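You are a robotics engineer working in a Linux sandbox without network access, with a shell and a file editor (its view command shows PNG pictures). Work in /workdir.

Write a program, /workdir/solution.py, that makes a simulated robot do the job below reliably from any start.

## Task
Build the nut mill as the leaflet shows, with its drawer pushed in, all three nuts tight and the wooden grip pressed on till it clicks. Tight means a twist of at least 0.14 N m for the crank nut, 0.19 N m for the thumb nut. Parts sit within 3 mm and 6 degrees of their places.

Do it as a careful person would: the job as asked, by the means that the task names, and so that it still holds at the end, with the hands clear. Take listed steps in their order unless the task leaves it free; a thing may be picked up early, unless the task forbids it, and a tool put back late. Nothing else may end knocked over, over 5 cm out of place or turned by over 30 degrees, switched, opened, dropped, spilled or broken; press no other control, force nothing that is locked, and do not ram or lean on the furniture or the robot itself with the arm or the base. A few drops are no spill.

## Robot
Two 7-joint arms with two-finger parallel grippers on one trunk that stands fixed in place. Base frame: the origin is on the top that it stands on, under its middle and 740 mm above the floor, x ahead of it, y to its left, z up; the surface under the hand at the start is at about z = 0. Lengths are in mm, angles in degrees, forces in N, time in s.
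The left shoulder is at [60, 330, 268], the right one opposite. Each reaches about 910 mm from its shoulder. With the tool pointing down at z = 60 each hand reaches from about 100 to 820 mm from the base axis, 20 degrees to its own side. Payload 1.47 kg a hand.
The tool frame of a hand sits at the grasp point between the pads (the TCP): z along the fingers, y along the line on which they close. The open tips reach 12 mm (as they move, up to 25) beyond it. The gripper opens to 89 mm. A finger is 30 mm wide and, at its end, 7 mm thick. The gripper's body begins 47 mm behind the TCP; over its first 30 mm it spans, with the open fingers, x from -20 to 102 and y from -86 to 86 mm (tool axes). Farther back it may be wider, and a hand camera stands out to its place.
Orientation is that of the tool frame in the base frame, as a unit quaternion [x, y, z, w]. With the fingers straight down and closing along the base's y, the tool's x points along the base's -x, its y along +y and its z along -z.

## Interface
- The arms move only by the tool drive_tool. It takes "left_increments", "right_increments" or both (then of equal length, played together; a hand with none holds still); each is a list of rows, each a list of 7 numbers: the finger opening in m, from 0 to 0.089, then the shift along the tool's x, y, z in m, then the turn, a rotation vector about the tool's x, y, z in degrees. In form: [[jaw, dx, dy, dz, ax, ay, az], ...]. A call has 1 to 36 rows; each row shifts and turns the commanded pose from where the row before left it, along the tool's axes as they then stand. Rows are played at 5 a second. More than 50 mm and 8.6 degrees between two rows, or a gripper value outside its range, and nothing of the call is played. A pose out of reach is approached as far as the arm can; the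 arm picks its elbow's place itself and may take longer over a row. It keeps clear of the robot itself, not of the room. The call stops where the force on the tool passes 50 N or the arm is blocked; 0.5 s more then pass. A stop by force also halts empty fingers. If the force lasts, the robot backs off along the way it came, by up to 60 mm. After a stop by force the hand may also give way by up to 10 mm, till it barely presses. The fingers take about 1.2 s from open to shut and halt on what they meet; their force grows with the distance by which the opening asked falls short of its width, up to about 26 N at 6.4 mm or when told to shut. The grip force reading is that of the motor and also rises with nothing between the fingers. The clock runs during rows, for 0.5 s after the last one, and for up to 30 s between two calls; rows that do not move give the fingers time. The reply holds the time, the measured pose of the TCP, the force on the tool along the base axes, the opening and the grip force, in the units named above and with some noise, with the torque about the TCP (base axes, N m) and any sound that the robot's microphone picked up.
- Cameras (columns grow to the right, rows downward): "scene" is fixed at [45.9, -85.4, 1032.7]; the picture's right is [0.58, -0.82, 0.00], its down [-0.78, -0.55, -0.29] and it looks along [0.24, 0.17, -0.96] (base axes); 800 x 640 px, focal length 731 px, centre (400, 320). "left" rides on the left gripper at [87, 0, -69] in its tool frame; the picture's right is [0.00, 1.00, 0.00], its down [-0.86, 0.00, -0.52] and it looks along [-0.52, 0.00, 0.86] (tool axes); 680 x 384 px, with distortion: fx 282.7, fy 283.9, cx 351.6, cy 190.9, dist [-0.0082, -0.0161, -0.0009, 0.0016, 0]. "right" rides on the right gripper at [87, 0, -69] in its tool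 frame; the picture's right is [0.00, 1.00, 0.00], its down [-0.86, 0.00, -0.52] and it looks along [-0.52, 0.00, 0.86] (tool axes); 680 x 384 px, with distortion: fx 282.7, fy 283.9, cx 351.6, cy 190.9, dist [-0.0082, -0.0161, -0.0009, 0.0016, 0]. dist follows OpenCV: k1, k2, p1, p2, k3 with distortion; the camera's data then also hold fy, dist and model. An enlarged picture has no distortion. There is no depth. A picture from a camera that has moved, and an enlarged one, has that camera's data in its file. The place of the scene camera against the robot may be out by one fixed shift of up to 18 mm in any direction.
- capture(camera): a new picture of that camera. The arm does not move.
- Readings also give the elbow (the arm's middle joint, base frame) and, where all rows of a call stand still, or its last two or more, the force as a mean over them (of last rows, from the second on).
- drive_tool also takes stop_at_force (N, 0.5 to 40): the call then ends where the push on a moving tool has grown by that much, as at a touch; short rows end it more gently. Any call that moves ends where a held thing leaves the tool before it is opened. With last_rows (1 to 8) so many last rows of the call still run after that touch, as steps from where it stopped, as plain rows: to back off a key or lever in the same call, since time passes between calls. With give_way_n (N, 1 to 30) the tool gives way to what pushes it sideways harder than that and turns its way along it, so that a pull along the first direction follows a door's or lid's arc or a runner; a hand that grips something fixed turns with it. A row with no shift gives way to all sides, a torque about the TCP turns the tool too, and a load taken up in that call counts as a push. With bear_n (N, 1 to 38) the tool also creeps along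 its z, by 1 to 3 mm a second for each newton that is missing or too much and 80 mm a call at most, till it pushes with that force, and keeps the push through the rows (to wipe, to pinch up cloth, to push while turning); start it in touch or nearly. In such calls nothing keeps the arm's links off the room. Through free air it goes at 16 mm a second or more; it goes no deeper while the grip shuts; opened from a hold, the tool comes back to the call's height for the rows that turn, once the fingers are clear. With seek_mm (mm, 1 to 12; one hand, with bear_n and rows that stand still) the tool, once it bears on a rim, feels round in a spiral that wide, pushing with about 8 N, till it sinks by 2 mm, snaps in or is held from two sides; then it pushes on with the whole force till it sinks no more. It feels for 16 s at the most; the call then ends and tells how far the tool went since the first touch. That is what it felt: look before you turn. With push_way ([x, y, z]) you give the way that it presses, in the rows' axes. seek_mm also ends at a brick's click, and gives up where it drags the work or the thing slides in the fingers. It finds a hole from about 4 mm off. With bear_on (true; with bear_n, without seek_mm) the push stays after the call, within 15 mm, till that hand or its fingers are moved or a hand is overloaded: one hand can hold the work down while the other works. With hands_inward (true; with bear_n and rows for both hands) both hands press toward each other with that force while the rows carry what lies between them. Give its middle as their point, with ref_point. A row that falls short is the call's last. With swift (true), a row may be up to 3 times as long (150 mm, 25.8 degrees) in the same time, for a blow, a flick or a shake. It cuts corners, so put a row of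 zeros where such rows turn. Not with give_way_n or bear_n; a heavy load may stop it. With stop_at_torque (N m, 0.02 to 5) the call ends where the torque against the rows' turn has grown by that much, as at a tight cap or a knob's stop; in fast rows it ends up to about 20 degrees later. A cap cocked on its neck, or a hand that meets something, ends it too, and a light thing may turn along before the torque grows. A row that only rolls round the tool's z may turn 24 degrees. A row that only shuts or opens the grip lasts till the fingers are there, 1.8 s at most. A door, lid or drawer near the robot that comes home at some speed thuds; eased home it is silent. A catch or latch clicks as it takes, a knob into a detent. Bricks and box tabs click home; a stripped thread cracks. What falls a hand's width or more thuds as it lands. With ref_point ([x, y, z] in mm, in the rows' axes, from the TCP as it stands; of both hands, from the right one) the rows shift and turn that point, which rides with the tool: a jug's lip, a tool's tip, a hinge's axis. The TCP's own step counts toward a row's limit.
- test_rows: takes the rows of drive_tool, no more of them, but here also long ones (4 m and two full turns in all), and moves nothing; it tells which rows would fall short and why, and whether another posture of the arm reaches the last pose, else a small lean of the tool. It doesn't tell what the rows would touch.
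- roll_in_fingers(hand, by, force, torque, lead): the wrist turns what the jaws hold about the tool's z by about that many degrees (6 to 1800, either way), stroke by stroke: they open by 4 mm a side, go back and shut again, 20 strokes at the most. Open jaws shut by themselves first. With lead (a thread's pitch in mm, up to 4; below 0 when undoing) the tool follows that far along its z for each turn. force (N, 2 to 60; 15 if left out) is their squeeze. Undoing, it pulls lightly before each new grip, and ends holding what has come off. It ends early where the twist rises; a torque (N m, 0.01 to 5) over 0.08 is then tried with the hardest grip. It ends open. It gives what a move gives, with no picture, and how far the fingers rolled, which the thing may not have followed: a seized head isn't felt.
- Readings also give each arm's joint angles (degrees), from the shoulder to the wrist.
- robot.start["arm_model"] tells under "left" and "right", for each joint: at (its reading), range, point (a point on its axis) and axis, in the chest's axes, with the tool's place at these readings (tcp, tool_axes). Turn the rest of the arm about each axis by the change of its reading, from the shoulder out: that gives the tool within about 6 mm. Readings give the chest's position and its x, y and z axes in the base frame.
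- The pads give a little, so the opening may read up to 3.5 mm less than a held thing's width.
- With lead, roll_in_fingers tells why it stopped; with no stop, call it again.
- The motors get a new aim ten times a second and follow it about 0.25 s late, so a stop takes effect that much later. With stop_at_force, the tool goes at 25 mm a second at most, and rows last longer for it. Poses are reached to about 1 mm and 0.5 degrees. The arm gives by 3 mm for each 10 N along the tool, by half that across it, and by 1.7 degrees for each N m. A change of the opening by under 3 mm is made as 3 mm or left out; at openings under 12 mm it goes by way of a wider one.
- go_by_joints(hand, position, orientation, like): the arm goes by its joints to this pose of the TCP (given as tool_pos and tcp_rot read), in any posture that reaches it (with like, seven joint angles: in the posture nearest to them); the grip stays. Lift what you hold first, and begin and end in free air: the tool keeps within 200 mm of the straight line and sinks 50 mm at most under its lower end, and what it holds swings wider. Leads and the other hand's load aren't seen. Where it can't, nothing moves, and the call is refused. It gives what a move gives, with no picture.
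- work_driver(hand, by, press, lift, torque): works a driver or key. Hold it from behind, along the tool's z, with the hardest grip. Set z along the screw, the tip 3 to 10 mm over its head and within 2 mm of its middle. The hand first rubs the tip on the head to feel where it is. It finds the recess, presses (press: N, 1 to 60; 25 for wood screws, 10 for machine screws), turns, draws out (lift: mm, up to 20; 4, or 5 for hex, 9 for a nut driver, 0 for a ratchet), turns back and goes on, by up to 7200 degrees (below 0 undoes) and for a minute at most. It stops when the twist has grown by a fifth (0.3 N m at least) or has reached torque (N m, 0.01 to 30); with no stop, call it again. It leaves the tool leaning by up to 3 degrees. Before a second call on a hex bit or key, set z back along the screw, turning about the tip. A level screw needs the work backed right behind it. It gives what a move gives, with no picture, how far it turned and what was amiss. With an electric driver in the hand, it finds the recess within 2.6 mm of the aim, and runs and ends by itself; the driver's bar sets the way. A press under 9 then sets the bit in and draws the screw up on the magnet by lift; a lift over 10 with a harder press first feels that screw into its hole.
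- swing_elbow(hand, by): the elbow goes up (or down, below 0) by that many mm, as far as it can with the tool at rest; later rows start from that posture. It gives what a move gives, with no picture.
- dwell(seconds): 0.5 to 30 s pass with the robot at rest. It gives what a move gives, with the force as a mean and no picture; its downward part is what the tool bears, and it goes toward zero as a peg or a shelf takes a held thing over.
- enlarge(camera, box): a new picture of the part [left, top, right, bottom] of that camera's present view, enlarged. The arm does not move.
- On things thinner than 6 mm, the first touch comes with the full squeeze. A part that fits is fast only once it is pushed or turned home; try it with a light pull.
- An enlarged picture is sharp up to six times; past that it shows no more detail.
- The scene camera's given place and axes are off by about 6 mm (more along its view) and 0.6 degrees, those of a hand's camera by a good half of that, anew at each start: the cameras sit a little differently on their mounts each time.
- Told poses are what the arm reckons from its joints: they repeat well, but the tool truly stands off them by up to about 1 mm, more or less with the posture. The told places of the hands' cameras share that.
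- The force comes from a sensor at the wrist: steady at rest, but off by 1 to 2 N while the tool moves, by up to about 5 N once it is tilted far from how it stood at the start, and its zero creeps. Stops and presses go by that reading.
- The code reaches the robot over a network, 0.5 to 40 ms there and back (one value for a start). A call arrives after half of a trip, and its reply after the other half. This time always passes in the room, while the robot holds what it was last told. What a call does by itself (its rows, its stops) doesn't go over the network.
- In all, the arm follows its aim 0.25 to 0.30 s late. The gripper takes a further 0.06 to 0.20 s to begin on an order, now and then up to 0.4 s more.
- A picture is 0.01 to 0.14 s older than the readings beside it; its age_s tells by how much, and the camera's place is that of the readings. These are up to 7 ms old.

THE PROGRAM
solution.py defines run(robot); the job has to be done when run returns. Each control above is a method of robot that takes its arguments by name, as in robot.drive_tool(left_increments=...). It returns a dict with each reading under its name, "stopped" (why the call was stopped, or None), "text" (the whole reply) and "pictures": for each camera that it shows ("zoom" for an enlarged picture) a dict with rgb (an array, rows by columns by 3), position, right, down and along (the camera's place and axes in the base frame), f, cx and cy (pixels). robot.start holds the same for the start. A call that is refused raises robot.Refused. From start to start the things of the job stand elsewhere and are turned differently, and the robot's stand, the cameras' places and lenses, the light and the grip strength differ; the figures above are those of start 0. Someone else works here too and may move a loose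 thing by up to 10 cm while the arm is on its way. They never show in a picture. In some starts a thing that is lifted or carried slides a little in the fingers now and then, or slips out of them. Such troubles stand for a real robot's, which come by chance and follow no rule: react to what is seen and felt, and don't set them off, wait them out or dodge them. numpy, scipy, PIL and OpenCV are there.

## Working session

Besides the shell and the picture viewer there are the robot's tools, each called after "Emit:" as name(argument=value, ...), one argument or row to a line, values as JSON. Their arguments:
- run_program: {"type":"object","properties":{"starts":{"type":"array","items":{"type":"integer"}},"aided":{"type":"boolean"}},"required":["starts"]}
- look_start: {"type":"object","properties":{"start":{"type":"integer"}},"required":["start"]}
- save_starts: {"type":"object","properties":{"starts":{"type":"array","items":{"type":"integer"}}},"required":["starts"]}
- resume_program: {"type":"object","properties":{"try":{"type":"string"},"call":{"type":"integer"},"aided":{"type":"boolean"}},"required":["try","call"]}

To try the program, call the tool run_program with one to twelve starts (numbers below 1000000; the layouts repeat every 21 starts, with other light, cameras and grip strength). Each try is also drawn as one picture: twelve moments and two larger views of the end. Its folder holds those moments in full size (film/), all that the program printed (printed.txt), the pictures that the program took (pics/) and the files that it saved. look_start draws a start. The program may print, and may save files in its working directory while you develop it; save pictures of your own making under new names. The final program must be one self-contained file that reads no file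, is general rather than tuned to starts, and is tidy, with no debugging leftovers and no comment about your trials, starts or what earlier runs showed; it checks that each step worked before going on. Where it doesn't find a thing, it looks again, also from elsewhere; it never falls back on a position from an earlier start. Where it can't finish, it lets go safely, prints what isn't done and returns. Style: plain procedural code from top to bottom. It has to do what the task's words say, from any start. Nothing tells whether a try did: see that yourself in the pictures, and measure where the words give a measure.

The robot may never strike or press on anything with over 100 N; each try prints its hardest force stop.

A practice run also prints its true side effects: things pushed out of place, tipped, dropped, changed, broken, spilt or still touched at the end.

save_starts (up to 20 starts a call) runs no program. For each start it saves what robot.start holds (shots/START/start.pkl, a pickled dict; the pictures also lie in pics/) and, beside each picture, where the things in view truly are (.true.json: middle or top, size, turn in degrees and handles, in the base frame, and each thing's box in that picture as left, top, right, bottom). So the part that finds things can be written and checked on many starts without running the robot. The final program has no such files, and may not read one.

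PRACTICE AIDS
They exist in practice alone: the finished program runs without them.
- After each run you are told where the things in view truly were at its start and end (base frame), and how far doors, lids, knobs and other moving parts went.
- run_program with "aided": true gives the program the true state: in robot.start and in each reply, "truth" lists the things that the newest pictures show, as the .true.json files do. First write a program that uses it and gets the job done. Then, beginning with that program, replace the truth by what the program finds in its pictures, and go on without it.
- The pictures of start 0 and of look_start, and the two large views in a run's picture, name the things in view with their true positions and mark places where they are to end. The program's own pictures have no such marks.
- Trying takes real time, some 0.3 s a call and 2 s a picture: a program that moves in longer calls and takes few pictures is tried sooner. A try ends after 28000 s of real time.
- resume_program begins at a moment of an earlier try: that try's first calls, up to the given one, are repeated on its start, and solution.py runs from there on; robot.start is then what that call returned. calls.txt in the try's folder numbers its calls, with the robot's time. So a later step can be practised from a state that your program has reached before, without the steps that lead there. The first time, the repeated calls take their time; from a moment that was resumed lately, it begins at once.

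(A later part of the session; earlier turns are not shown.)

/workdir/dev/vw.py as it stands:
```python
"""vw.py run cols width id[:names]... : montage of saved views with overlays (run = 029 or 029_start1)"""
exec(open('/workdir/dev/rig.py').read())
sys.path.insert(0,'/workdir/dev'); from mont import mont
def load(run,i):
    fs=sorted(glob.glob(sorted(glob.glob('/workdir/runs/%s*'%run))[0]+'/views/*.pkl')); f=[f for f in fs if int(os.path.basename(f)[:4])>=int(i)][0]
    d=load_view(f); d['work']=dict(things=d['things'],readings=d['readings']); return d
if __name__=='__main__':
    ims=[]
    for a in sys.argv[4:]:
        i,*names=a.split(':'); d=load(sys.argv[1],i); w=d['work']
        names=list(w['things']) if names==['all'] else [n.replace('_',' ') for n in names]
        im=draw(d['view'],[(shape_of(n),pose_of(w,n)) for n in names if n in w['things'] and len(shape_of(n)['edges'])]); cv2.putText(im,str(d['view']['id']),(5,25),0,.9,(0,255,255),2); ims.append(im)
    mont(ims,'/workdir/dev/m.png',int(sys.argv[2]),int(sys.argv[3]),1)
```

```bash
cd /workdir; grep -n -i "force\|50 N" runs/054_start162/log.txt | grep -v "changed by" | head; grep -n -B12 -A8 "passed\|stopped by" runs/054_start162/log.txt | cut -c1-210 | head -70
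```

```text
31:   #122 drive_tool: stopped in row 7 (left hand): the force on the tool passed its limit at 50 N (the readings are from after the stop); the commanded pose is now the measured one
19-   found crank nut [162.  122.1   0. ] y-0.0 t0.0 0.39
20-   found thumb nut 2 [378.3 658.1  -0. ] y-0.0 t0.0 0.38
21-   found drawer [253.9 661.1  -0. ] y2.1 t0.0 0.37
22-   found hopper [380.7 771.    0. ] y0.0 t0.0 0.31
23-   found grip [110.2 250.5   9.5] y-179.9 t82.0 0.29
24-STEP fit_drawer 97 MB 270
25-   plan [2, 4] to [361.3 471.9  -0. ] y-109.9 t0.0 blockers []
26-   measure body [328.4 438.4   0. ] y-75.6 t0.0 moved [0.2 0.2 0. ] -0.1 score ['0.65']
27-#108 dragged 5.4 t130 [333.  529.3 101.7] h-31 F [-5.7, -9.7, 0.0] op 7.6 cpu65
28-   measure body [331.8 471.3   0. ] y-91.1 t0.0 moved [-5.   0.6  0. ] -3.8 score ['0.64']
29-   plan [2] to [351.2 504.3   0. ] y-104.2 t0.0 blockers []
30-   measure body [331.8 471.3   0. ] y-91.1 t0.0 moved [-0. -0.  0.] 0.1 score ['0.61']
31:   #122 drive_tool: stopped in row 7 (left hand): the force on the tool passed its limit at 50 N (the readings are from after the stop); the commanded pose is now the measured one
32-#122 dragged 38.3 t149 [337.5 534.2 102.6] h-46 F [0.3, 0.1, 0.4] op 7.6 cpu67
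33-   measure body [332.8 476.3   0. ] y-94.1 t0.0 moved [-1.6  0.2  0. ] -0.8 score ['0.62']
34-   plan [] to [332.8 476.3   0. ] y-94.1 t0.0 blockers ['crank']
35-   measure crank [210.3 439.8   0.3] y-151.4 t2.4 moved [-0.5  0.6  0.7] 0.2 score ['0.85']
36-#141 gripped crank t176 [176.2 420.   32.1] h-150 F [1.0, 0.0, -1.2] op 20.0 cpu69
37-   held crank [-0. -0.  0.]
38-   slid? crank [-0.1  0.1  0.2] [-0.1  0.1 -0.1] ['1.59', '1.59', '1.59', '1.59', '1.59'] 
39-#151 set down crank short 0.5 [281.5 165.7   0. ] y-125.0 t0.0 t191 [258.  133.6  31.9] h-125 F [1.3, 0.6, -2.0] op 20.0 cpu70
```

```bash
cd /workdir; awk '/STEP point_crank/{f=1} f' runs/054_start163/log.txt | grep -v "still there\|^  File\|^    " | cut -c1-200 | head -60
```

```text
STEP point_crank 1324 MB 341
   crank [384.8 337.7 158.5] y-93.7 t6.0 off [-1.1  1.   0. ] 0.52
#1333 turned 177 t2122 [398.5 414.2 218.1] h0 F [1.7, 3.9, 3.0] op 25.6 cpu264
   crank [385.  338.7 158.5] y78.2 t6.0 off [-0.9  2.  -0. ] 0.43
#1342 turned 3 t2134 [395.9 412.2 214.6] h15 F [0.6, 2.4, 0.0] op 24.8 cpu265
   crank [385.  338.7 158.5] y78.0 t0.2 off [-0.9  2.   0. ] 0.78
#1351 turned 3 t2146 [396.4 411.7 214.7] h15 F [0.7, 2.5, -0.5] op 24.8 cpu266
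   crank [385.2 338.7 158.5] y78.5 t0.2 off [-0.7  2.  -0. ] 0.78
#1360 turned 3 t2158 [396.  411.8 214.2] h15 F [0.3, 0.7, -1.3] op 25.2 cpu267
   crank [385.2 338.7 158.5] y78.5 t0.2 off [-0.8  2.  -0. ] 0.79
#1369 turned 3 t2170 [396.8 411.9 213.8] h15 F [0.6, 1.5, -0.2] op 25.2 cpu268
   crank [385.1 338.7 158.5] y78.1 t0.2 off [-0.8  2.  -0. ] 0.77
MISHAP the crank does not stay where it is turned to
CHECKPOINT mishap1373 call 1373
STEP make_safe 1373 MB 341
STEP survey 1373 MB 341
STEP point_crank 1454 MB 341
   crank [384.8 337.7 158.5] y78.0 t0.2 off [-0.9  1.  -0. ] 0.76
#1462 turned 3 t2237 [395.1 412.1 214.3] h15 F [0.9, 2.7, 1.0] op 25.2 cpu279
   crank [385.5 338.7 158.5] y79.6 t0.0 off [-0.2  2.1  0. ] 0.79
#1471 turned 2 t2249 [395.9 411.7 214.2] h15 F [0.7, 2.7, 0.2] op 25.2 cpu280
   crank [384.9 338.6 158.4] y78.5 t0.2 off [-0.7  1.9 -0.1] 0.75
#1480 turned 3 t2261 [396.4 411.7 213.8] h15 F [0.2, 2.3, -0.5] op 25.2 cpu281
   crank [384.9 337.6 158.5] y78.2 t0.2 off [-0.7  0.9 -0. ] 0.75
#1489 turned 3 t2273 [395.6 411.8 213.9] h15 F [0.7, 1.9, -0.3] op 25.2 cpu281
   crank [385.5 338.7 158.5] y79.4 t0.1 off [-0.1  2.   0. ] 0.79
#1498 turned 2 t2285 [396.5 411.1 214.4] h15 F [0.3, 0.7, -1.0] op 25.6 cpu282
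   crank [384.9 338.6 158.5] y78.3 t0.2 off [-0.7  1.9 -0. ] 0.74
MISHAP the crank does not stay where it is turned to
CHECKPOINT mishap1502 call 1502
STEP make_safe 1502 MB 341
STEP survey 1502 MB 341
STEP point_crank 1580 MB 341
   crank [384.9 338.3 158.5] y78.4 t0.2 off [-0.7  1.9 -0. ] 0.77
#1588 turned 3 t2344 [396.1 411.9 214. ] h15 F [0.9, 2.9, 0.6] op 25.6 cpu293
   crank [385.5 338.4 158.5] y79.5 t0.1 off [-0.1  2.   0. ] 0.76
#1597 turned 2 t2355 [396.8 412.4 214.8] h15 F [1.3, 6.7, 3.2] op 25.6 cpu294
   crank [384.8 337.3 158.5] y78.3 t0.1 off [-0.8  0.9 -0. ] 0.72
#1606 turned 3 t2367 [395.5 411.8 214.3] h15 F [1.0, 3.1, -0.8] op 25.6 cpu295
   crank [385.4 338.4 158.5] y79.5 t0.0 off [-0.2  2.   0. ] 0.76
#1615 turned 2 t2378 [395.9 411.9 214. ] h15 F [0.1, 1.3, -2.0] op 26.0 cpu295
   crank [384.7 338.4 158.5] y78.6 t0.1 off [-0.9  2.   0. ] 0.77
#1624 turned 3 t2390 [396.  411.6 214. ] h15 F [0.9, 2.7, -0.8] op 26.0 cpu296
   crank [384.8 338.3 158.5] y78.7 t0.1 off [-0.8  2.  -0. ] 0.74
CHECKPOINT step16 call 1628
STEP make_safe 1628 MB 341
STEP park 1628 MB 341
STEP park 1629 MB 341
```

```bash
cd /workdir; grep -h "dragged" runs/04[45]*/log.txt runs/05[24]*/log.txt | awk '{print $3, $(NF-5),$(NF-4),$(NF-3)}' | tr '\n' ';' | cut -c1-2500; echo; echo; grep -B9 -A3 "MISHAP the thumb nut 2\|MISHAP the crank" runs/054_start161/log.txt | cut -c1-230; awk '/MISHAP the crank cannot/{f=1} f' runs/054_start161/log.txt | grep -v "still there\|rolled" | head -24 | cut -c1-200; echo; grep -B12 -A3 "MISHAP the crank" runs/054_start150/log.txt | cut -c1-200
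```

```text
2.4 [7.5, -3.1, 0.0];4.3 [7.8, -5.3, -0.1];5.0 [4.6, 5.8, -0.2];4.2 [12.2, 2.1, -4.8];3.6 [9.6, -1.9, -0.5];6.6 [-15.5, -2.6, 7.6];5.7 [-8.9, 7.6, 1.4];6.0 [-7.9, -10.1, 0.4];42.1 [0.1, 0.8, -0.2];25.8 [4.8, 6.3, -0.2];7.0 [7.9, -8.2, -3.0];3.1 [7.5, -6.1, -0.2];2.0 [5.6, -6.0, -2.7];2.0 [4.7, -8.8, 0.3];5.9 [9.3, -5.9, 0.1];5.2 [-3.6, -9.5, 0.2];2.8 [-0.4, 9.6, 0.3];3.5 [-3.6, 10.8, 2.4];7.2 [-17.9, -5.7, 8.1];16.4 [-4.7, 5.1, 0.0];22.7 [-4.8, 5.7, -0.2];41.7 [-5.2, 5.4, 0.1];4.1 [-6.9, -8.5, 1.7];5.3 [5.2, 6.4, 0.0];4.1 [-4.4, 9.1, 0.3];3.9 [-7.8, 7.4, 1.1];2.7 [0.3, -6.7, 0.0];2.7 [6.6, 9.6, -0.1];5.4 [-8.9, -10.1, 0.0];3.6 [2.1, 9.8, 1.3];3.4 [-6.6, -6.0, 0.8];3.5 [6.4, -8.0, 0.2];5.8 [-5.2, -8.3, 2.0];5.1 [8.4, -7.8, 0.3];4.7 [-4.9, 8.9, 0.9];4.5 [5.8, 10.8, -0.1];5.3 [8.5, -3.0, 0.0];2.3 [9.3, 1.9, -0.1];4.1 [-11.3, -1.7, 4.1];4.9 [-8.7, 7.9, -0.4];5.2 [-8.1, -10.1, 2.0];3.3 [9.9, -4.2, 0.0];3.5 [7.4, -6.6, 0.4];4.8 [5.1, 6.9, -0.1];3.9 [9.7, 5.0, -0.1];4.6 [5.9, -7.6, -0.3];3.6 [-3.4, 10.5, 1.4];5.5 [-15.2, -3.4, 7.1];5.0 [-10.6, 8.6, 2.1];5.4 [-5.7, -9.7, 0.0];38.3 [0.3, 0.1, 0.4];3.4 [9.0, -6.1, 0.1];2.8 [6.2, -9.9, 0.3];


#665 rolled [ -6.5 -41.9 -24.8 158.9 -19.1  61.3 -54.2] t1030 [287.7 476.  172.9] h-38 F [-0.1, -0.4, 0.2] op 39.0 cpu144
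#669 rolled [ -6.8 -41.5 -24.3 158.8 -19.   61.3 -53.9] t1045 [287.5 476.  172.8] h-38 F [0.0, -0.4, 0.3] op 38.7 cpu144
#675 rolled [ -6.5 -41.5 -24.9 158.6 -18.9  61.4 -54.7] t1062 [287.6 476.  173. ] h-38 F [-0.1, -0.3, 0.2] op 38.7 cpu144
#677 rolled [ -6.8 -41.6 -24.5 158.6 -18.9  61.5 -54.3] t1075 [287.1 476.3 173.5] h-38 F [0.1, -0.4, 0.3] op 38.4 cpu144
#679 rolled [ -6.8 -41.5 -24.6 158.6 -18.6  61.5 -54.5] t1088 [287.3 476.  173.5] h-38 F [0.0, -0.2, 0.1] op 38.4 cpu144
#682 rolled [ -6.9 -41.6 -24.3 158.7 -18.8  61.5 -54.6] t1102 [287.3 476.  173.7] h-38 F [0.1, -0.4, 0.3] op 38.4 cpu144
   #686 roll_in_fingers: stopped: the grip shut on nothing
#686 rolled [-39.  -38.4   6.9 158.6   4.1  59.5  76.1] t1110 [288.8 475.1 177. ] h112 F [0.0, -0.3, 0.3] op 0.0 cpu144
   seated thumb nut 2 [-0.5 -0.2 11. ] tilt 0.0 0.00 1.00
MISHAP the thumb nut 2 is not seen on its thread
CHECKPOINT mishap689 call 689
STEP make_safe 689 MB 325
STEP survey 690 MB 325
--
   astray 16 left [172.6 161.   67.7] y-120.0 t180.0 [ 94.2 -56.8 -54.8 177.  -53.2  58.6 -28.7] [ 91.9 -54.3 -52.  177.4 -50.5  55.9 -31. ]
   measure crank nut [170.3 161.3   0. ] y-0.0 t0.0 moved [-2.3  0.3 -0. ] 0.0 score ['0.64']
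#936 gripped crank nut t1397 [170.1 160.9  28.5] h-120 F [0.1, -0.2, 0.5] op 21.8 cpu196
   held crank nut [-0.1  0.2 -0. ]
   peek [ 0.3  0.4 -5.7]
   aim tip [346.4 467.4  57. ] y-132.4 t0.0 moved [-0.8 -1.   0. ] -0.0 0.50
   slid? crank nut [0.  0.1 0. ] [ 0.  0. -0.] ['0.91', '0.69', '0.69', '0.64', '0.64'] 
#953 down crank nut short -0.9 t1413 [346.1 468.  204.6] h92 F [-0.2, -0.4, 1.2] op 21.8 cpu198
   no route right [270.  363.8 199.2] y62.3 t100.0
MISHAP the crank cannot be held
CHECKPOINT mishap955 call 955
STEP make_safe 955 MB 338
STEP survey 956 MB 338
MISHAP the crank cannot be held
CHECKPOINT mishap955 call 955
STEP make_safe 955 MB 338
STEP survey 956 MB 338
STEP crank nut 1034 MB 338
   crank [347.6 467.2 158.4] y-133.7 t6.2 off [ 1.1  0.1 -0.1] 0.60
#1042 turned 40 t1475 [342.1 391.  201.4] h15 F [-0.1, -0.6, 1.1] op 8.0 cpu209
   crank [347.5 468.1 158.5] y-96.5 t5.9 off [1.  0.9 0. ] 0.42
#1070 fork short 0.2 t1517 [335.3 386.4 189.9] h54 F [-1.0, 0.5, 0.0] op 25.6 cpu214
   #1124 roll_in_fingers: stopped: the twist at the wrist rose to the torque asked for
   seated crank nut [ 0.1 -1.  -0.4] tilt 0.0 0.51 1.00
CHECKPOINT step13 call 1138
STEP grip 1138 MB 338
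   crank [347.5 466.9 158.6] y-98.5 t0.2 off [ 0.9 -0.2  0.1] 0.48
   refused left [ 84.3 442.  258.5] y-145.7 t120.0 [-33.5 -32.7  -3.2 145.8  -6.6  96.5  84.6] [-40.3 -23.   -6.9 144.1 -13.6 118.  169.7] it found no way there; nothing moved
   test_rows: left hand would fall short: row 1 (row 1: the arm would meet the robot's body; short by 41.0 mm and 0.0 degrees; another posture of the arm reaches the last pose)
   test_rows: left hand would fall short: row 1 (row 1: the arm would meet the robot's body; short by 35.0 mm and 0.0 degrees; another posture of the arm reaches the last pose)
   refused left [ 81.9 435.5 252.4] y-148.8 t129.9 [-83.7 -45.1  28.2 150.8  -4.9 108.6 144.6] [-64.5 -33.7  12.6 148.2  -9.4 112.4 156.3] it found no way there; nothing moved
   test_rows: left hand would fall short: row 1 (row 1: the arm would meet the robot's body; short by 44.0 mm and 0.0 degrees; another posture of the arm reaches the last pose)
   refused left [-19.1 256.1 320.8] y-153.5 t144.4 [ 27.5 -51.5   9.1 131.5  -3.3 127.8 -21.8] [ 77.9 -51.8  13.4 141.1  17.2 124.9 -62.3] it found no way there; nothing moved
   measure grip [ 91.4 443.1   9.5] y-145.6 t82.0 moved [-1.8  0.5 -0. ] 0.1 score ['0.57']
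#1175 gripped grip t1826 [ 70.8 438.   31.6] h-56 F [0.0, 0.3, -0.3] op 41.3 cpu235
   held grip [-0.2 -0.2 -0.2]
   slid? grip [-0.9  0.2  0.7] [0.  0.  0.1] ['1.35', '1.36', '1.36', '1.22', '1.22'] 

#1043 gripped grip t1857 [ 237.4 -133.9   29.8] h-102 F [0.2, -0.1, -0.4] op 25.6 cpu337
   held grip [ 0.2 -0.   0. ]
   test_rows: left hand would fall short: row 2 (row 2: the arm would meet the robot's body; short by 20.0 mm and 0.0 degrees; another posture of the arm reaches the last pose)
   refused left [399.7 332.3 235. ] y27.9 t98.0 [ 68.8   0.8 -22.2 172.7  75.7 -80.   -6.3] [ 88.   16.1 -39.8 174.2  74.8 -73.7   9.1] it found no way there; nothing moved
   refused left [513.2  16.7 241.8] y34.4 t133.9 [ 79.1 -12.3 -35.3 153.7  53.6 -45.8   2.7] [ 74.6  -3.9 -35.4 140.2  29.4  -3.7  35.9] it found no way there; nothing moved
   refused left [509.7  16.7 235. ] y35.0 t134.9 [ 79.1 -12.3 -35.3 153.7  53.6 -45.8   2.7] [ 69.5  -3.4 -30.2 140.5  29.8  -3.2  37.2] it found no way there; nothing moved
   refused left [468.5 -28.2 261.5] y24.3 t139.3 [ 73.2 -16.8 -26.3 147.8  66.6 -42.7 -12. ] [ 63.3  -7.4 -21.2 136.   26.9  12.3  37.6] it found no way there; nothing moved
   refused left [463.7 -32.1 258.5] y23.6 t141.0 [ 73.2 -16.8 -26.3 147.8  66.6 -42.7 -12. ] [ 64.4  -7.1 -22.2 135.2  25.2  14.6  39.7] it found no way there; nothing moved
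   refused left [443.4 -24.9 232.6] y24.3 t141.6 [ 73.2 -16.8 -26.3 147.8  66.6 -42.7 -12. ] [ 67.3  -8.4 -23.5 141.   23.7   9.6  42.1] it found no way there; nothing moved
   astray 21 left [413.  324.  339.8] y87.9 t98.0 [-46.9   6.8  89.2 124.5 -62.3 120.  137.5] [-36.3   1.1  76.5 124.8 -59.9 115.5 135.2]
   peek [ 5.9  0.2 -1.3]
   aim pin [478.7 367.3 158.5] y-152.0 t0.0 moved [-2. -8. -0.] 0.0 0.28
MISHAP the crank is not where it was
CHECKPOINT mishap1064 call 1064
STEP make_safe 1064 MB 318
   slid? grip [ 0.7 -0.7 -4.4] [-0.   6.  -0.2] ['0.05', '0.38', '0.35', '0.34', '0.25'] 
```

```bash
cd /workdir; ls runs/054_start162/views | head -40 | tr '\n' ' '; python dev/vw.py 054_start162 2 640 0112:body 0126:body 2>&1 | tail -3
```

```text
0005w.pkl 0010w.pkl 0016w.pkl 0022w.pkl 0028w.pkl 0034w.pkl 0040w.pkl 0046w.pkl 0054w.pkl 0060w.pkl 0066w.pkl 0072w.pkl 0078w.pkl 0084w.pkl 0087.pkl 0089.pkl 0091.pkl 0093.pkl 0095.pkl 0097.pkl 0102.pkl 0111.pkl 0114.pkl 0125.pkl 0131.pkl 0142.pkl 0150.pkl 0160.pkl 0169.pkl 0175.pkl 0179.pkl 0186.pkl 0198.pkl 0199.pkl 0206.pkl 0210.pkl 0216.pkl 0219.pkl 0228.pkl 0233.pkl 
```

```bash
cd /workdir; wc -l src/*; cat src/43_things.py src/45_routes.py
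```

```text
    11 src/00_head.py
    67 src/10_geometry.py
   142 src/20_shapes.py
   134 src/25_parts.py
   145 src/30_fitting.py
    57 src/35_colours.py
   111 src/40_hands.py
    63 src/43_things.py
   368 src/45_routes.py
   169 src/50_looking.py
   344 src/55_finding.py
   182 src/58_survey.py
   321 src/60_handling.py
   185 src/70_siting.py
   534 src/80_steps.py
  2833 total
# ---------------------------------------------------------------------------------------------
# What is known of the things: each stands at a pose, sits on another, or is in a hand
# ---------------------------------------------------------------------------------------------

def pose_of(work, name):
    thing = work['things'][name]
    if 'hand' in thing:
        return tool_pose(work, thing['hand']) @ thing['in hand']
    return pose_of(work, thing['on']) @ thing['seat'] if 'on' in thing else thing['pose']


def note_pose(work, name, pose, doubt=0):
    parent = work['things'].get(name, {}).get('on')
    place = {'on': parent, 'seat': inverse(pose_of(work, parent)) @ pose} if parent else {'pose': pose}
    work['things'][name] = dict(place, doubt=doubt)


def riders(work, name):
    return [other for other, thing in work['things'].items() if thing.get('on') == name]


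def built(work, name):
    return name in riders(work, 'body')


def loose_parts(work):
    return [name for name in PARTS if 'pose' in work['things'].get(name, {})]


def held_by(work, hand):
    return next((name for name, thing in work['things'].items() if thing.get('hand') == hand), None)


def hold_on(work, name):
    """The pose of the tool in the axes of the part that it holds."""
    return inverse(work['things'][name]['in hand'])


def form_of(work, name):
    """A thing's shape, together with the parts that sit on it."""
    return dict(shape_of(name), fitted=[(shape_of(other), work['things'][other]['seat']) for other in riders(work, name)])


def things_near(work, place, name):
    """The shapes and poses of the things that may hide some of the named one at that place."""
    return [(shape_of(other), pose_of(work, other)) for other in work['things'] if other not in (name, *riders(work, name))
            and distance_to(shape_of(other), carry(inverse(pose_of(work, other)), [place]))[0] < 130]


def neighbours(work, name):
    return things_near(work, pose_of(work, name)[:3, 3], name)


def cloud_of(name, pose, doubt=0):
    """Points (x, y, z, doubt) on a thing at that pose."""
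    skin = carry(pose, surface(shape_of(name)))
    return np.c_[skin, np.full(len(skin), doubt)]


def obstacles(work, leave_out=()):
    """Points on everything that stands on the table."""
    return np.vstack([work['clutter']] + [cloud_of(name, pose_of(work, name), thing['doubt'])
                                          for name, thing in work['things'].items() if name not in leave_out and 'hand' not in thing])
# ---------------------------------------------------------------------------------------------
# The arms' postures
# ---------------------------------------------------------------------------------------------

# From shoulder to elbow, wrist and grasp point, each in the axes of its own link.
UPPER_ARM, FOREARM, HAND = np.array([(52.5, 0, 293), (-77.5, 0, 342.5), (-76, 0, 246.8)])
# Balls (x, y, z, radius) that fill the left elbow and forearm, in the forearm's axes.
BALLS = np.array([(0, 0, 0, 58), (0, 50, 0, 52), (0, 95, 0, 48), (-55, 70, 60, 52), (-77, 20, 130, 52), (-77, 10, 165, 52),
                  (-77, 0, 200, 52), (-77, 0, 235, 58), (-77, 0, 270, 68), (-77, 0, 306, 68), (-77, 0, 342, 68)], float)
ACROSS = np.array([0, 1.0, 0])


def side_of(hand):
    return 1 if hand == 'left' else -1


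def other_hand(hand):
    return HANDS[hand == 'left']


def spins(axis, angles):
    return Rotation.from_rotvec(np.outer(angles, axis), degrees=True).as_matrix()


def units(vectors):
    return vectors / np.linalg.norm(vectors, axis=-1, keepdims=True)


def angle_of(sine, cosine):
    return np.degrees(np.arctan2(sine, cosine))


def joints_of(work, hand):
    return np.array(work['readings'][hand + '_joint angles'])


def arm_at(work, hand, postures):
    """The tool's poses and the arm's balls for rows of joint angles."""
    turns = list(map(spins, [-side_of(hand) * UP, ACROSS] * 4, np.transpose(postures)))
    upper = turns[0] @ turns[1] @ turns[2]
    fore = upper @ turns[3]
    wrist = fore @ turns[4] @ turns[5]
    elbows, tools = work['shoulder'][hand] + upper @ UPPER_ARM, np.tile(np.eye(4), (len(upper), 1, 1))
    tools[:, :3, :3], tools[:, :3, 3] = wrist @ turns[6] * (-1, -1, 1), elbows + fore @ FOREARM + wrist @ HAND
    balls = np.tile(BALLS * (1, side_of(hand), 1, 1), (len(upper), 1, 1))
    balls[..., :3] = elbows[:, None] + balls[..., :3] @ fore.transpose(0, 2, 1)
    return tools, balls


def postures_for(work, hand, pose):
    """Rows of joint angles that take the tool to the pose, and how far each tips the elbow aside."""
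    upper_length, fore_length = np.linalg.norm([UPPER_ARM, FOREARM], axis=1)
    out, axes = pose[:3, 3] - work['shoulder'][hand], pose[:3, :3] * (-1, -1, 1)
    roll = wrap(angle_of(*(np.cross(UP, out) @ axes)[:2]) + np.arange(0, 360, 5))
    wrist = axes @ spins(UP, -roll)
    way = out - wrist @ HAND
    span = np.linalg.norm(way, axis=1)
    able = (span > 100) & (span < upper_length + fore_length - 12)
    span, way = span.clip(100, upper_length + fore_length - 12), units(way)
    at_wrist = np.arccos((span ** 2 + fore_length ** 2 - upper_length ** 2) / (2 * span * fore_length))
    at_shoulder = np.arccos((span ** 2 + upper_length ** 2 - fore_length ** 2) / (2 * span * upper_length))
    dip = at_wrist - np.arctan(FOREARM[0] / FOREARM[2])
    bend = np.degrees(dip + at_shoulder + np.arctan(UPPER_ARM[0] / UPPER_ARM[2]))
    # The elbow has to stand so that the forearm is square to the wrist's hinge.
    top = units(UP - way[:, 2:] * way)
    aside = np.cross(top, way)
    along, above, beside = ((wrist[:, :, 1] * axis).sum(1) for axis in (way, top, aside))
    cosine = along / np.tan(dip) / np.hypot(above, beside)
    swivel = np.arctan2(beside, above) - np.sign(beside) * np.arccos(cosine.clip(-1, 1))
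    raised = np.cos(swivel)[:, None] * top + np.sin(swivel)[:, None] * aside
    hinge, forward = np.cross(raised, way), np.cos(dip)[:, None] * way - np.sin(dip)[:, None] * raised
    fore = np.stack([np.cross(hinge, forward), hinge, forward], -1)
    upper, last = fore @ spins(ACROSS, -bend), fore.transpose(0, 2, 1) @ wrist
    ahead = np.where(upper[:, 2, 0] > 0, -1, 1)
    postures = np.c_[angle_of(ahead * upper[:, 1, 2], ahead * upper[:, 0, 2]),
                     ahead * np.degrees(np.arccos(upper[:, 2, 2].clip(-1, 1))),
                     angle_of(ahead * upper[:, 2, 1], -ahead * upper[:, 2, 0]), bend,
                     angle_of(-last[:, 0, 1], last[:, 1, 1]), angle_of(-last[:, 2, 0], last[:, 2, 2]), roll]
    postures[:, ::2] *= -side_of(hand)
    able &= np.abs(cosine) < 1
    return postures[able], np.degrees(swivel[able])


def wall_room(work, low, high):
    """How far boxes with those corners stay from the walls."""
    (_, right), (back, left) = work['table']
    return np.minimum.reduce([back - high[..., 0], left - high[..., 1], low[..., 1] - right])


def arm_room(work, balls):
    """For each posture, how far its balls stay from the walls and the mast; they may come nearer to the table."""
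    centres, radii = balls[..., :3], balls[..., 3:]
    mast = np.linalg.norm(centres[..., :2], axis=-1) - radii[..., 0] - 55
    return np.minimum.reduce([wall_room(work, centres - radii, centres + radii), mast, 4 * (centres - radii)[..., 2] - 16]).min(1)


def good_postures(work, hand, pose, like=None):
    """The joint angles that will do for the pose, each with its strain, the best first."""
    postures, swivel = postures_for(work, hand, pose)
    if not len(postures):
        return []
    low, high = work['ranges'][hand].T
    slack, room = np.minimum(postures - low, high - postures).min(1), arm_room(work, arm_at(work, hand, postures)[1])
    strain = ((swivel / 25) ** 2 + (postures[:, 2] / 70) ** 2 + (postures[:, 4] / 100) ** 2 + (postures[:, 6] / 130) ** 4
              + ((postures[:, 3] - 169) / 4.5).clip(0) ** 2 + (1 - slack / 15).clip(0) ** 2 + (1.6 - room / 55).clip(0) ** 2)
    able = (slack > 3) & (room > 8) & (np.abs(swivel) < 60) & (np.abs(postures[:, 4]) < 100)
    order = np.argsort(strain if like is None else strain + (((postures - like) / 20) ** 2).sum(1))
    return [(postures[i], strain[i]) for i in order if able[i]]


def best_posture(work, hand, pose, like=None):
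    return next(iter(good_postures(work, hand, pose, like)), (None, np.inf))


def followed(work, hand, joints, poses):
    """The postures that the arm takes, from the given one on, when its tool is led through the poses."""
    postures, starts = [joints], [arm_at(work, hand, [joints])[0][0], *poses]
    for start, end in zip(starts, poses):
        for step in between(start, end, 25, 12):
            tools = np.vstack([arm_at(work, hand, joints + np.eye(8, 7, -1) / 100)[0], [step]])
            changes = np.c_[tools[1:, :3, 3] - tools[0, :3, 3], spin_of(tools[1:, :3, :3] @ tools[0, :3, :3].T)]
            joints = joints + np.linalg.pinv(changes[:7].T) @ changes[7] / 100
        postures.append(joints)
    return np.array(postures)


def wall_gaps(work, hand, joints, poses):
    """The room that the arm has in the given posture and at each of the poses that it is led through."""
    return arm_room(work, arm_at(work, hand, followed(work, hand, joints, poses))[1])


# ---------------------------------------------------------------------------------------------
# Room to move
# ---------------------------------------------------------------------------------------------

ROOMY = 25
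# About how far the hand goes for a degree of each joint.
LEVERS = np.array([8, 6, 4, 5, 4, 4, 1.5])


def around(cloud, place, reach):
    return cloud[(np.abs(cloud[:, 0] - place[0]) < reach) & (np.abs(cloud[:, 1] - place[1]) < reach)]


def room_round(form, pose, cloud):
    """How far the shape is from the cloud, up to ROOMY."""
    (low, high), (x, y, z, doubt) = extent(form, pose), cloud.T
    reach = doubt + ROOMY
    near = cloud[(z + reach > low[2]) & (x + reach > low[0]) & (x - reach < high[0]) & (y + reach > low[1]) & (y - reach < high[1])]
    points, reach = carry(inverse(pose), near[:, :3]), near[:, 3:] + ROOMY
    inside = ((points + reach > form['low']) & (points - reach < form['high'])).all(1)
    return np.min(distance_to(form, points[inside]) - near[inside, 3], initial=ROOMY)


def hand_room(work, pose, opening, cloud, load=None):
    """How far a hand and its load (a shape and its pose in the tool) stay from cloud, walls and table."""
    form = hand_shape(opening)
    low, high = extent(form, pose)
    room = min(room_round(form, pose, cloud), 6 * low[2], wall_room(work, low, high) - 5)
    return min(room, room_round(load[0], pose @ load[1], cloud)) if load else room


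def forearm_room(work, hand, balls, cloud):
    """How far the balls of one posture stay from the cloud, the arm's own base left aside and the elbow's play allowed for."""
    tall = cloud[cloud[:, 2] + cloud[:, 3] > (balls[:, 2] - balls[:, 3]).min() - ROOMY]
    tall = tall[np.linalg.norm(tall[:, :2] - work['shoulder'][hand][:2], axis=1) > 70]
    gaps = cdist(balls[:, :3], tall[:, :3]) - balls[:, 3:] - tall[:, 3] - 8
    return min(np.min(gaps, initial=ROOMY), arm_room(work, balls[None])[0])


def shoulder_balls(work, hand, joints):
    across = spin(-side_of(hand) * joints[0] * UP) @ ACROSS
    return np.c_[work['shoulder'][hand] + np.outer((-60, 0, 60), across), np.full(3, 62)]


def upper_arm(work, hand):
    """Balls (x, y, z, radius) that fill an arm from its shoulder to its elbow, as it stands."""
    return np.linspace((*work['shoulder'][hand], 110), (*work['readings'][hand + '_elbow'], 68), 4)


def awkwardness(work, hand, pose, opening, cloud, height=0, load=None):
    """How ill a pose suits the hand, coming straight down to it from that height; infinite if it won't do."""
    joints, strain = best_posture(work, hand, pose)
    if np.isinf(strain):
        return np.inf
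    room = forearm_room(work, hand, arm_at(work, hand, [joints])[1][0], cloud)
    cloud = np.vstack([around(cloud, pose[:3, 3], 400), shoulder_balls(work, hand, joints), upper_arm(work, other_hand(hand))])
    for z in spread(0, height, 18):
        room = min(room, hand_room(work, shifted(pose, z * UP), opening, cloud, load))
        if room < 1:
            return np.inf
    return 12 / room + strain


def fits(work, hand, pose, opening, cloud, height=0, load=None):
    return np.isfinite(awkwardness(work, hand, pose, opening, cloud, height, load))


def ranked(options, cost):
    """The options of finite cost, the cheapest first."""
    costs = [cost(option) for option in options]
    return [options[i] for i in np.argsort(costs, kind='stable') if np.isfinite(costs[i])]


def load_of(work, hand):
    name = held_by(work, hand)
    return name and (shape_of(name), work['things'][name]['in hand'])


def arm_cloud(work, hand):
    """Points (x, y, z, radius) that stand for an arm and its hand as they are."""
    balls = arm_at(work, hand, [joints_of(work, hand)])[1][0]
    skin = carry(tool_pose(work, hand), surface(hand_shape(opening_of(work, hand)))[::3])
    return np.vstack([upper_arm(work, hand), balls + (0, 0, 0, 10), np.c_[skin, np.full(len(skin), 3)]])


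def base_cloud(work, hand):
    """Points on an arm's base, with the berth that the robot gives it in moves by joints."""
    return cloud_of('arm base', flat_pose(*work['shoulder'][hand][:2]), 9)


def stand_off(work, hand, goal):
    """The goal, or a pose beside it if it is too near to an arm's base for a move by joints."""
    nearer = HANDS[int(goal[1, 3] < 0)]
    lack = 8 - room_round(hand_shape(work['jaw'][hand]), goal, base_cloud(work, nearer))
    return shifted(goal, 1.2 * lack * units((goal[:3, 3] - work['shoulder'][nearer]) * (1, 1, 0))) if lack > 0 else goal


def plain_routes(work, hand, first, last):
    """Lists of postures that lead from one posture to another: straight, and ever higher up, across and down."""
    start, goal = arm_at(work, hand, [first, last])[0]

    def raised(pose, joints, height):
        return [best_posture(work, hand, shifted(pose, (height - pose[2, 3]) * UP), joints)[0]] if height > pose[2, 3] + 5 else []

    lower, higher = sorted((start[2, 3], goal[2, 3]))
    if gap_between(start, goal) < 70 or lower > 160:
        yield [first, last]
    for height in (max(higher, 160), max(higher, 160) + 40, 250, 290, 330):
        route = [first, *raised(start, first, height), *raised(goal, last, height), last]
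        if all(joints is not None for joints in route):
            yield route


def winding_route(work, hand, first, last, is_open):
    """Feels for a route from both of its ends, straight up at first and then at random, till the two meet."""
    trees, dice = ([[first]], [[last]]), np.random.default_rng(0)
    for turn in range(360):
        near, far = trees[::(-1) ** turn]
        branch = near[-1] if turn < 12 else near[dice.integers(len(near))]
        pose = arm_at(work, hand, branch[-1:])[0][0]
        x, y, z, yaw = (0, 0, 30, 0) if turn < 12 else dice.uniform((-150, -150, -20, -70), (150, 150, 120, 70)) * dice.uniform(0.2, 1)
        pose = pose_at(pose[:3, 3] + (x, y, z), spin((0, 0, yaw)) @ pose[:3, :3])
        joints = best_posture(work, hand, pose, branch[-1])[0] if pose[2, 3] < 380 else None
        if joints is not None and is_open([branch[-1], joints]):
            near.append([*branch, joints])
            other = min(far, key=lambda route: np.abs(route[-1] - joints) @ LEVERS)
            if is_open([joints, other[-1]]):
                return (near[-1] + other[::-1])[::(-1) ** turn]
    return None


def stops_on(work, hand, leg):
    """Postures along a leg, so close that the robot keeps to it; in one move it won't lower its wrist far under the tool."""
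    postures = np.linspace(*leg, 61)
    tools, balls = arm_at(work, hand, postures)
    hang = (tools[:, 2, 3] - balls[:, -1, 2]).clip(-25)
    way = np.cumsum(np.maximum(np.abs(np.diff(postures, axis=0)) @ LEVERS / 650, np.diff(hang) / 35))
    return postures[np.searchsorted(way, np.linspace(0, way[-1], int(way[-1]) + 2)[1:]) + 1]


def find_route(work, hand, goal, onward):
    """Postures that lead through free air from the present one to the goal, and let the tool go onward; or None."""
    load, first = load_of(work, hand), joints_of(work, hand)
    cloud = np.vstack([obstacles(work), arm_cloud(work, other_hand(hand)), *(base_cloud(work, arm) for arm in HANDS)])
    opening = max(opening_of(work, hand), work['jaw'][hand])
    postures = good_postures(work, hand, goal, best_posture(work, hand, onward[0])[0] if len(onward) else None)
    last = next((joints for joints, _ in postures[:8] if wall_gaps(work, hand, joints, onward).min() > 8), None)

    def room(pose, balls):
        return min(hand_room(work, pose, opening, cloud, load), forearm_room(work, hand, balls, cloud))

    def free(pose, balls):
        """Away from the route's ends, the hand has to stay high and keep more room."""
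        height = min(end[2, 3] - 15 + max(gap_between(pose, end) - 50, 0) for end, _ in ends)
        need = min(min(gap - 1, 6) + gap_between(pose, end) / 10 for end, gap in ends)
        return pose[2, 3] > min(height, 125) and room(pose, balls) >= min(need, 12)

    def is_open(route):
        steps = [np.linspace(a, b, int(np.abs(b - a) @ LEVERS / 22) + 2)[1:] for a, b in zip(route, route[1:])]
        poses, balls = arm_at(work, hand, np.vstack(steps))
        return all(map(free, poses[3::6], balls[3::6])) and all(map(free, poses, balls))

    if last is None:
        return None
    ends = [(pose, room(pose, balls)) for pose, balls in zip(*arm_at(work, hand, [first, last]))]
    if ends[1][1] < -3:
        return None
    return next(filter(is_open, plain_routes(work, hand, first, last)), None) or winding_route(work, hand, first, last, is_open)


def take_posture(work, hand, joints):
    """Moves the arm's joints to those angles; tells whether the robot did just that."""
    (pose,), balls = arm_at(work, hand, [joints])
    try:
        reply = call(work, 'go_by_joints', hand=hand, position=pose[:3, 3].tolist(), like=joints.tolist(),
                     orientation=Rotation.from_matrix(pose[:3, :3]).as_quat().tolist())
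    except work['robot'].Refused as refusal:
        log('   refused', hand, P(pose), joints_of(work, hand), joints, str(refusal)[:40])
        return False
    if reply['stopped']:
        raise RuntimeError(f'the {hand} hand was {reply["stopped"]}')
    astray = np.abs(arm_at(work, hand, [joints_of(work, hand)])[1] - balls).max()
    if astray > 12: log('   astray %.0f' % astray, hand, P(pose), joints, joints_of(work, hand))
    return astray < 60


def take_route(work, hand, route):
    """Moves the arm through the postures; tells whether the robot would go all the way."""
    return all(take_posture(work, hand, joints) for leg in zip(route, route[1:]) for joints in stops_on(work, hand, leg))


def edge_away(work, hand):
    """Moves the tool a little up and, if there is room, away from the robot's own body."""
    pose, cloud = tool_pose(work, hand), obstacles(work)
    ways = pose[:2, 3] - np.array([*work['shoulder'].values(), UP])[:, :2]
    lift = 30 * (pose[2, 3] < 220)
    goal = shifted(pose, (*30 * units((ways / np.linalg.norm(ways, axis=1, keepdims=True) ** 3).sum(0)), lift))
    roomy = hand_room(work, goal, opening_of(work, hand), cloud, load_of(work, hand)) > 5
    push_to(work, hand, goal if roomy else shifted(pose, 30 * UP), 10)


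def travel(work, hand, goal, onward=()):
    """Takes the hand to the goal if there is a way; tells whether it is there and can go on through the onward poses."""
    stop = stand_off(work, hand, goal)
    for last_try in (False, True):
        route = find_route(work, hand, stop, onward)
        if route is None:
            log('   no route', hand, P(goal))
            return False
        if take_route(work, hand, route):
            break
        if last_try or tool_pose(work, hand)[2, 3] > 200 or np.abs(joints_of(work, hand) - route[0]).max() > 1:
            return False
        edge_away(work, hand)
    if not held_by(work, hand) and abs(opening_of(work, hand) - work['jaw'][hand]) > 2:
        set_jaw(work, hand, work['jaw'][hand])
    if stop is not goal:
        go_straight(work, hand, goal, 6)
    rows = rows_through(work, hand, onward)
    return not rows or 'every row is in reach' in call(work, 'test_rows', **{hand + '_increments': rows})['text']


def station(hand, x, y, heading, pitch):
    """A tool pose high over the table for the left hand, or its mirror image for the right one."""
    return pose_at((x, side_of(hand) * y, 300), tool_axes(side_of(hand) * heading, pitch))


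def park(work, hand):
    """Takes the hand up and out of the other one's way."""
    for _ in range(4):
        for x, y, heading in ((320, 560, 40), (390, 330, 0), (350, 300, 0)):
            goal = station(hand, x, y, heading, 0)
            miss = inverse(tool_pose(work, hand)) @ goal
            if np.linalg.norm(miss[:3, 3]) < 5 and np.linalg.norm(spin_of(miss[:3, :3])) < 5 or travel(work, hand, goal):
                return
        edge_away(work, hand)
    raise RuntimeError(f'there is no way back for the {hand} hand')
```

```bash
cd /workdir; cat src/00_head.py src/40_hands.py
```

```text
"""Builds the nut mill."""

from functools import partial
from itertools import islice, product

import cv2
import numpy as np
from scipy.spatial.distance import cdist
from scipy.spatial.transform import Rotation


# ---------------------------------------------------------------------------------------------
# The hands
# ---------------------------------------------------------------------------------------------

HANDS = ('left', 'right')
WIDEST = 89


def call(work, control, **arguments):
    """Works one of the robot's controls and notes what it reads, hears and loses on the way."""
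    reply = getattr(work['robot'], control)(**arguments)
    if 'left_tool_pos' in reply:
        work['readings'] = reply
    work['heard'] += ' '.join(line for line in reply['text'].splitlines() if line.startswith('heard'))
    for hand in HANDS:
        name = held_by(work, hand)
        if name and ('left the tool' in (reply.get('stopped') or '') or opening_of(work, hand) < 4):
            del work['things'][name]
            raise RuntimeError(f'the {name} has slipped out of the {hand} hand')
    return reply


def tool_pose(work, hand):
    readings = work['readings']
    return pose_at(readings[hand + '_tool_pos'], Rotation.from_quat(readings[hand + '_tcp_rot']).as_matrix())


def tool_axes(heading, pitch=0):
    """Fingers down, with the camera toward the heading; the pitch leans the wrist away from it."""
    return spin((0, 0, heading)) @ np.diag([1, -1, -1]) @ spin((0, pitch, 0))


def finger_reach(opening):
    """How far the finger tips stand beyond the grasp point."""
    return np.interp(opening, (0, 30, 45, 60, 76, 89), (25, 24.7, 23.6, 21.5, 17.5, 12))


def finger_blocks(opening):
    tip, pad, bulge = finger_reach(opening), opening / 2, 57 + opening / 3
    solids = []
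    for half, thick, z0, z1 in ((15.5, 7.5, tip - 10, tip), (16, 12, tip - 41, tip - 10),
                                (14, 30, tip - 56, tip - 41), (14, bulge - pad, -90, tip - 56)):
        solids += [block(-half, half, pad, pad + thick, z0, z1), block(-half, half, -pad - thick, -pad, z0, z1)]
    return solids


def hand_shape(opening):
    body = [block(-25, 25, -52, 52, -80, -47), block(-38, 38, -52, 52, -150, -80), block(-57, -30, -16, 16, -122, -78)]
    camera = [block(70, 108, -16, 16, -102, -63), block(30, 95, -12, 12, -132, -90)]
    return shape(finger_blocks(opening) + body + camera + [lathe([(46, -295), (46, -150)])])


def between(start, end, step, turn=8):
    """Poses along the straight way to the end, at most step and turn apart."""
    shift, twist = end[:3, 3] - start[:3, 3], spin_of(start[:3, :3].T @ end[:3, :3])
    count = int(max(np.linalg.norm(shift) / step, np.linalg.norm(twist) / turn)) + 1
    return [pose_at(start[:3, 3] + shift * t, start[:3, :3] @ spin(twist * t)) for t in np.arange(1, count + 1) / count]


def rows_through(work, hand, poses):
    rows, at = [], tool_pose(work, hand)
    for pose in poses:
        change, at = inverse(at) @ pose, pose
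        rows.append([work['jaw'][hand] / 1000, *(change[:3, 3] / 1000).tolist(), *spin_of(change[:3, :3]).tolist()])
    return rows


def drive(work, hand, poses, **options):
    """Takes the tool through the poses, as far as the arm stays off the walls; tells why it stopped early, if it did."""
    gaps = wall_gaps(work, hand, joints_of(work, hand), poses)
    count = np.cumprod(gaps[1:] > min(6, gaps[0] - 2)).sum()
    rows = rows_through(work, hand, poses[:count])
    for first in range(0, count, 36):
        reply = call(work, 'drive_tool', **{hand + '_increments': rows[first:first + 36]}, **options)
        if reply['stopped']:
            return reply['stopped']
    if count < len(poses): log('   WALL guard', gaps)
    return None if count == len(poses) else 'a wall is in the way'


def go_straight(work, hand, pose, step=20, **options):
    return drive(work, hand, between(tool_pose(work, hand), pose, step) + [pose], **options)


def settle(work, hand, pose, within=0.25):
    """Corrects what the arm has fallen short of the pose in free air."""
    for _ in range(5):
        miss = inverse(tool_pose(work, hand)) @ pose
        if np.linalg.norm(miss[:3, 3]) < within and np.linalg.norm(spin_of(miss[:3, :3])) < 1.5 * within:
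            break
        go_straight(work, hand, pose)


def set_jaw(work, hand, opening):
    work['jaw'][hand] = float(np.clip(opening, 0, WIDEST))
    drive(work, hand, [tool_pose(work, hand)] * 2)


def opening_of(work, hand):
    return work['readings'][hand + '_opening']


def push_to(work, hand, pose, force):
    """Goes straight to the pose, or till it feels that force; gives how far short it ends."""
    way = pose[:3, 3] - tool_pose(work, hand)[:3, 3]
    go_straight(work, hand, pose, 4.5 if force < 20 else 2.5, stop_at_force=force)
    return (pose[:3, 3] - tool_pose(work, hand)[:3, 3]) @ way / max(np.linalg.norm(way), 0.1)


def rise(work, hand, height):
    go_straight(work, hand, shifted(tool_pose(work, hand), height * UP), 12)
```

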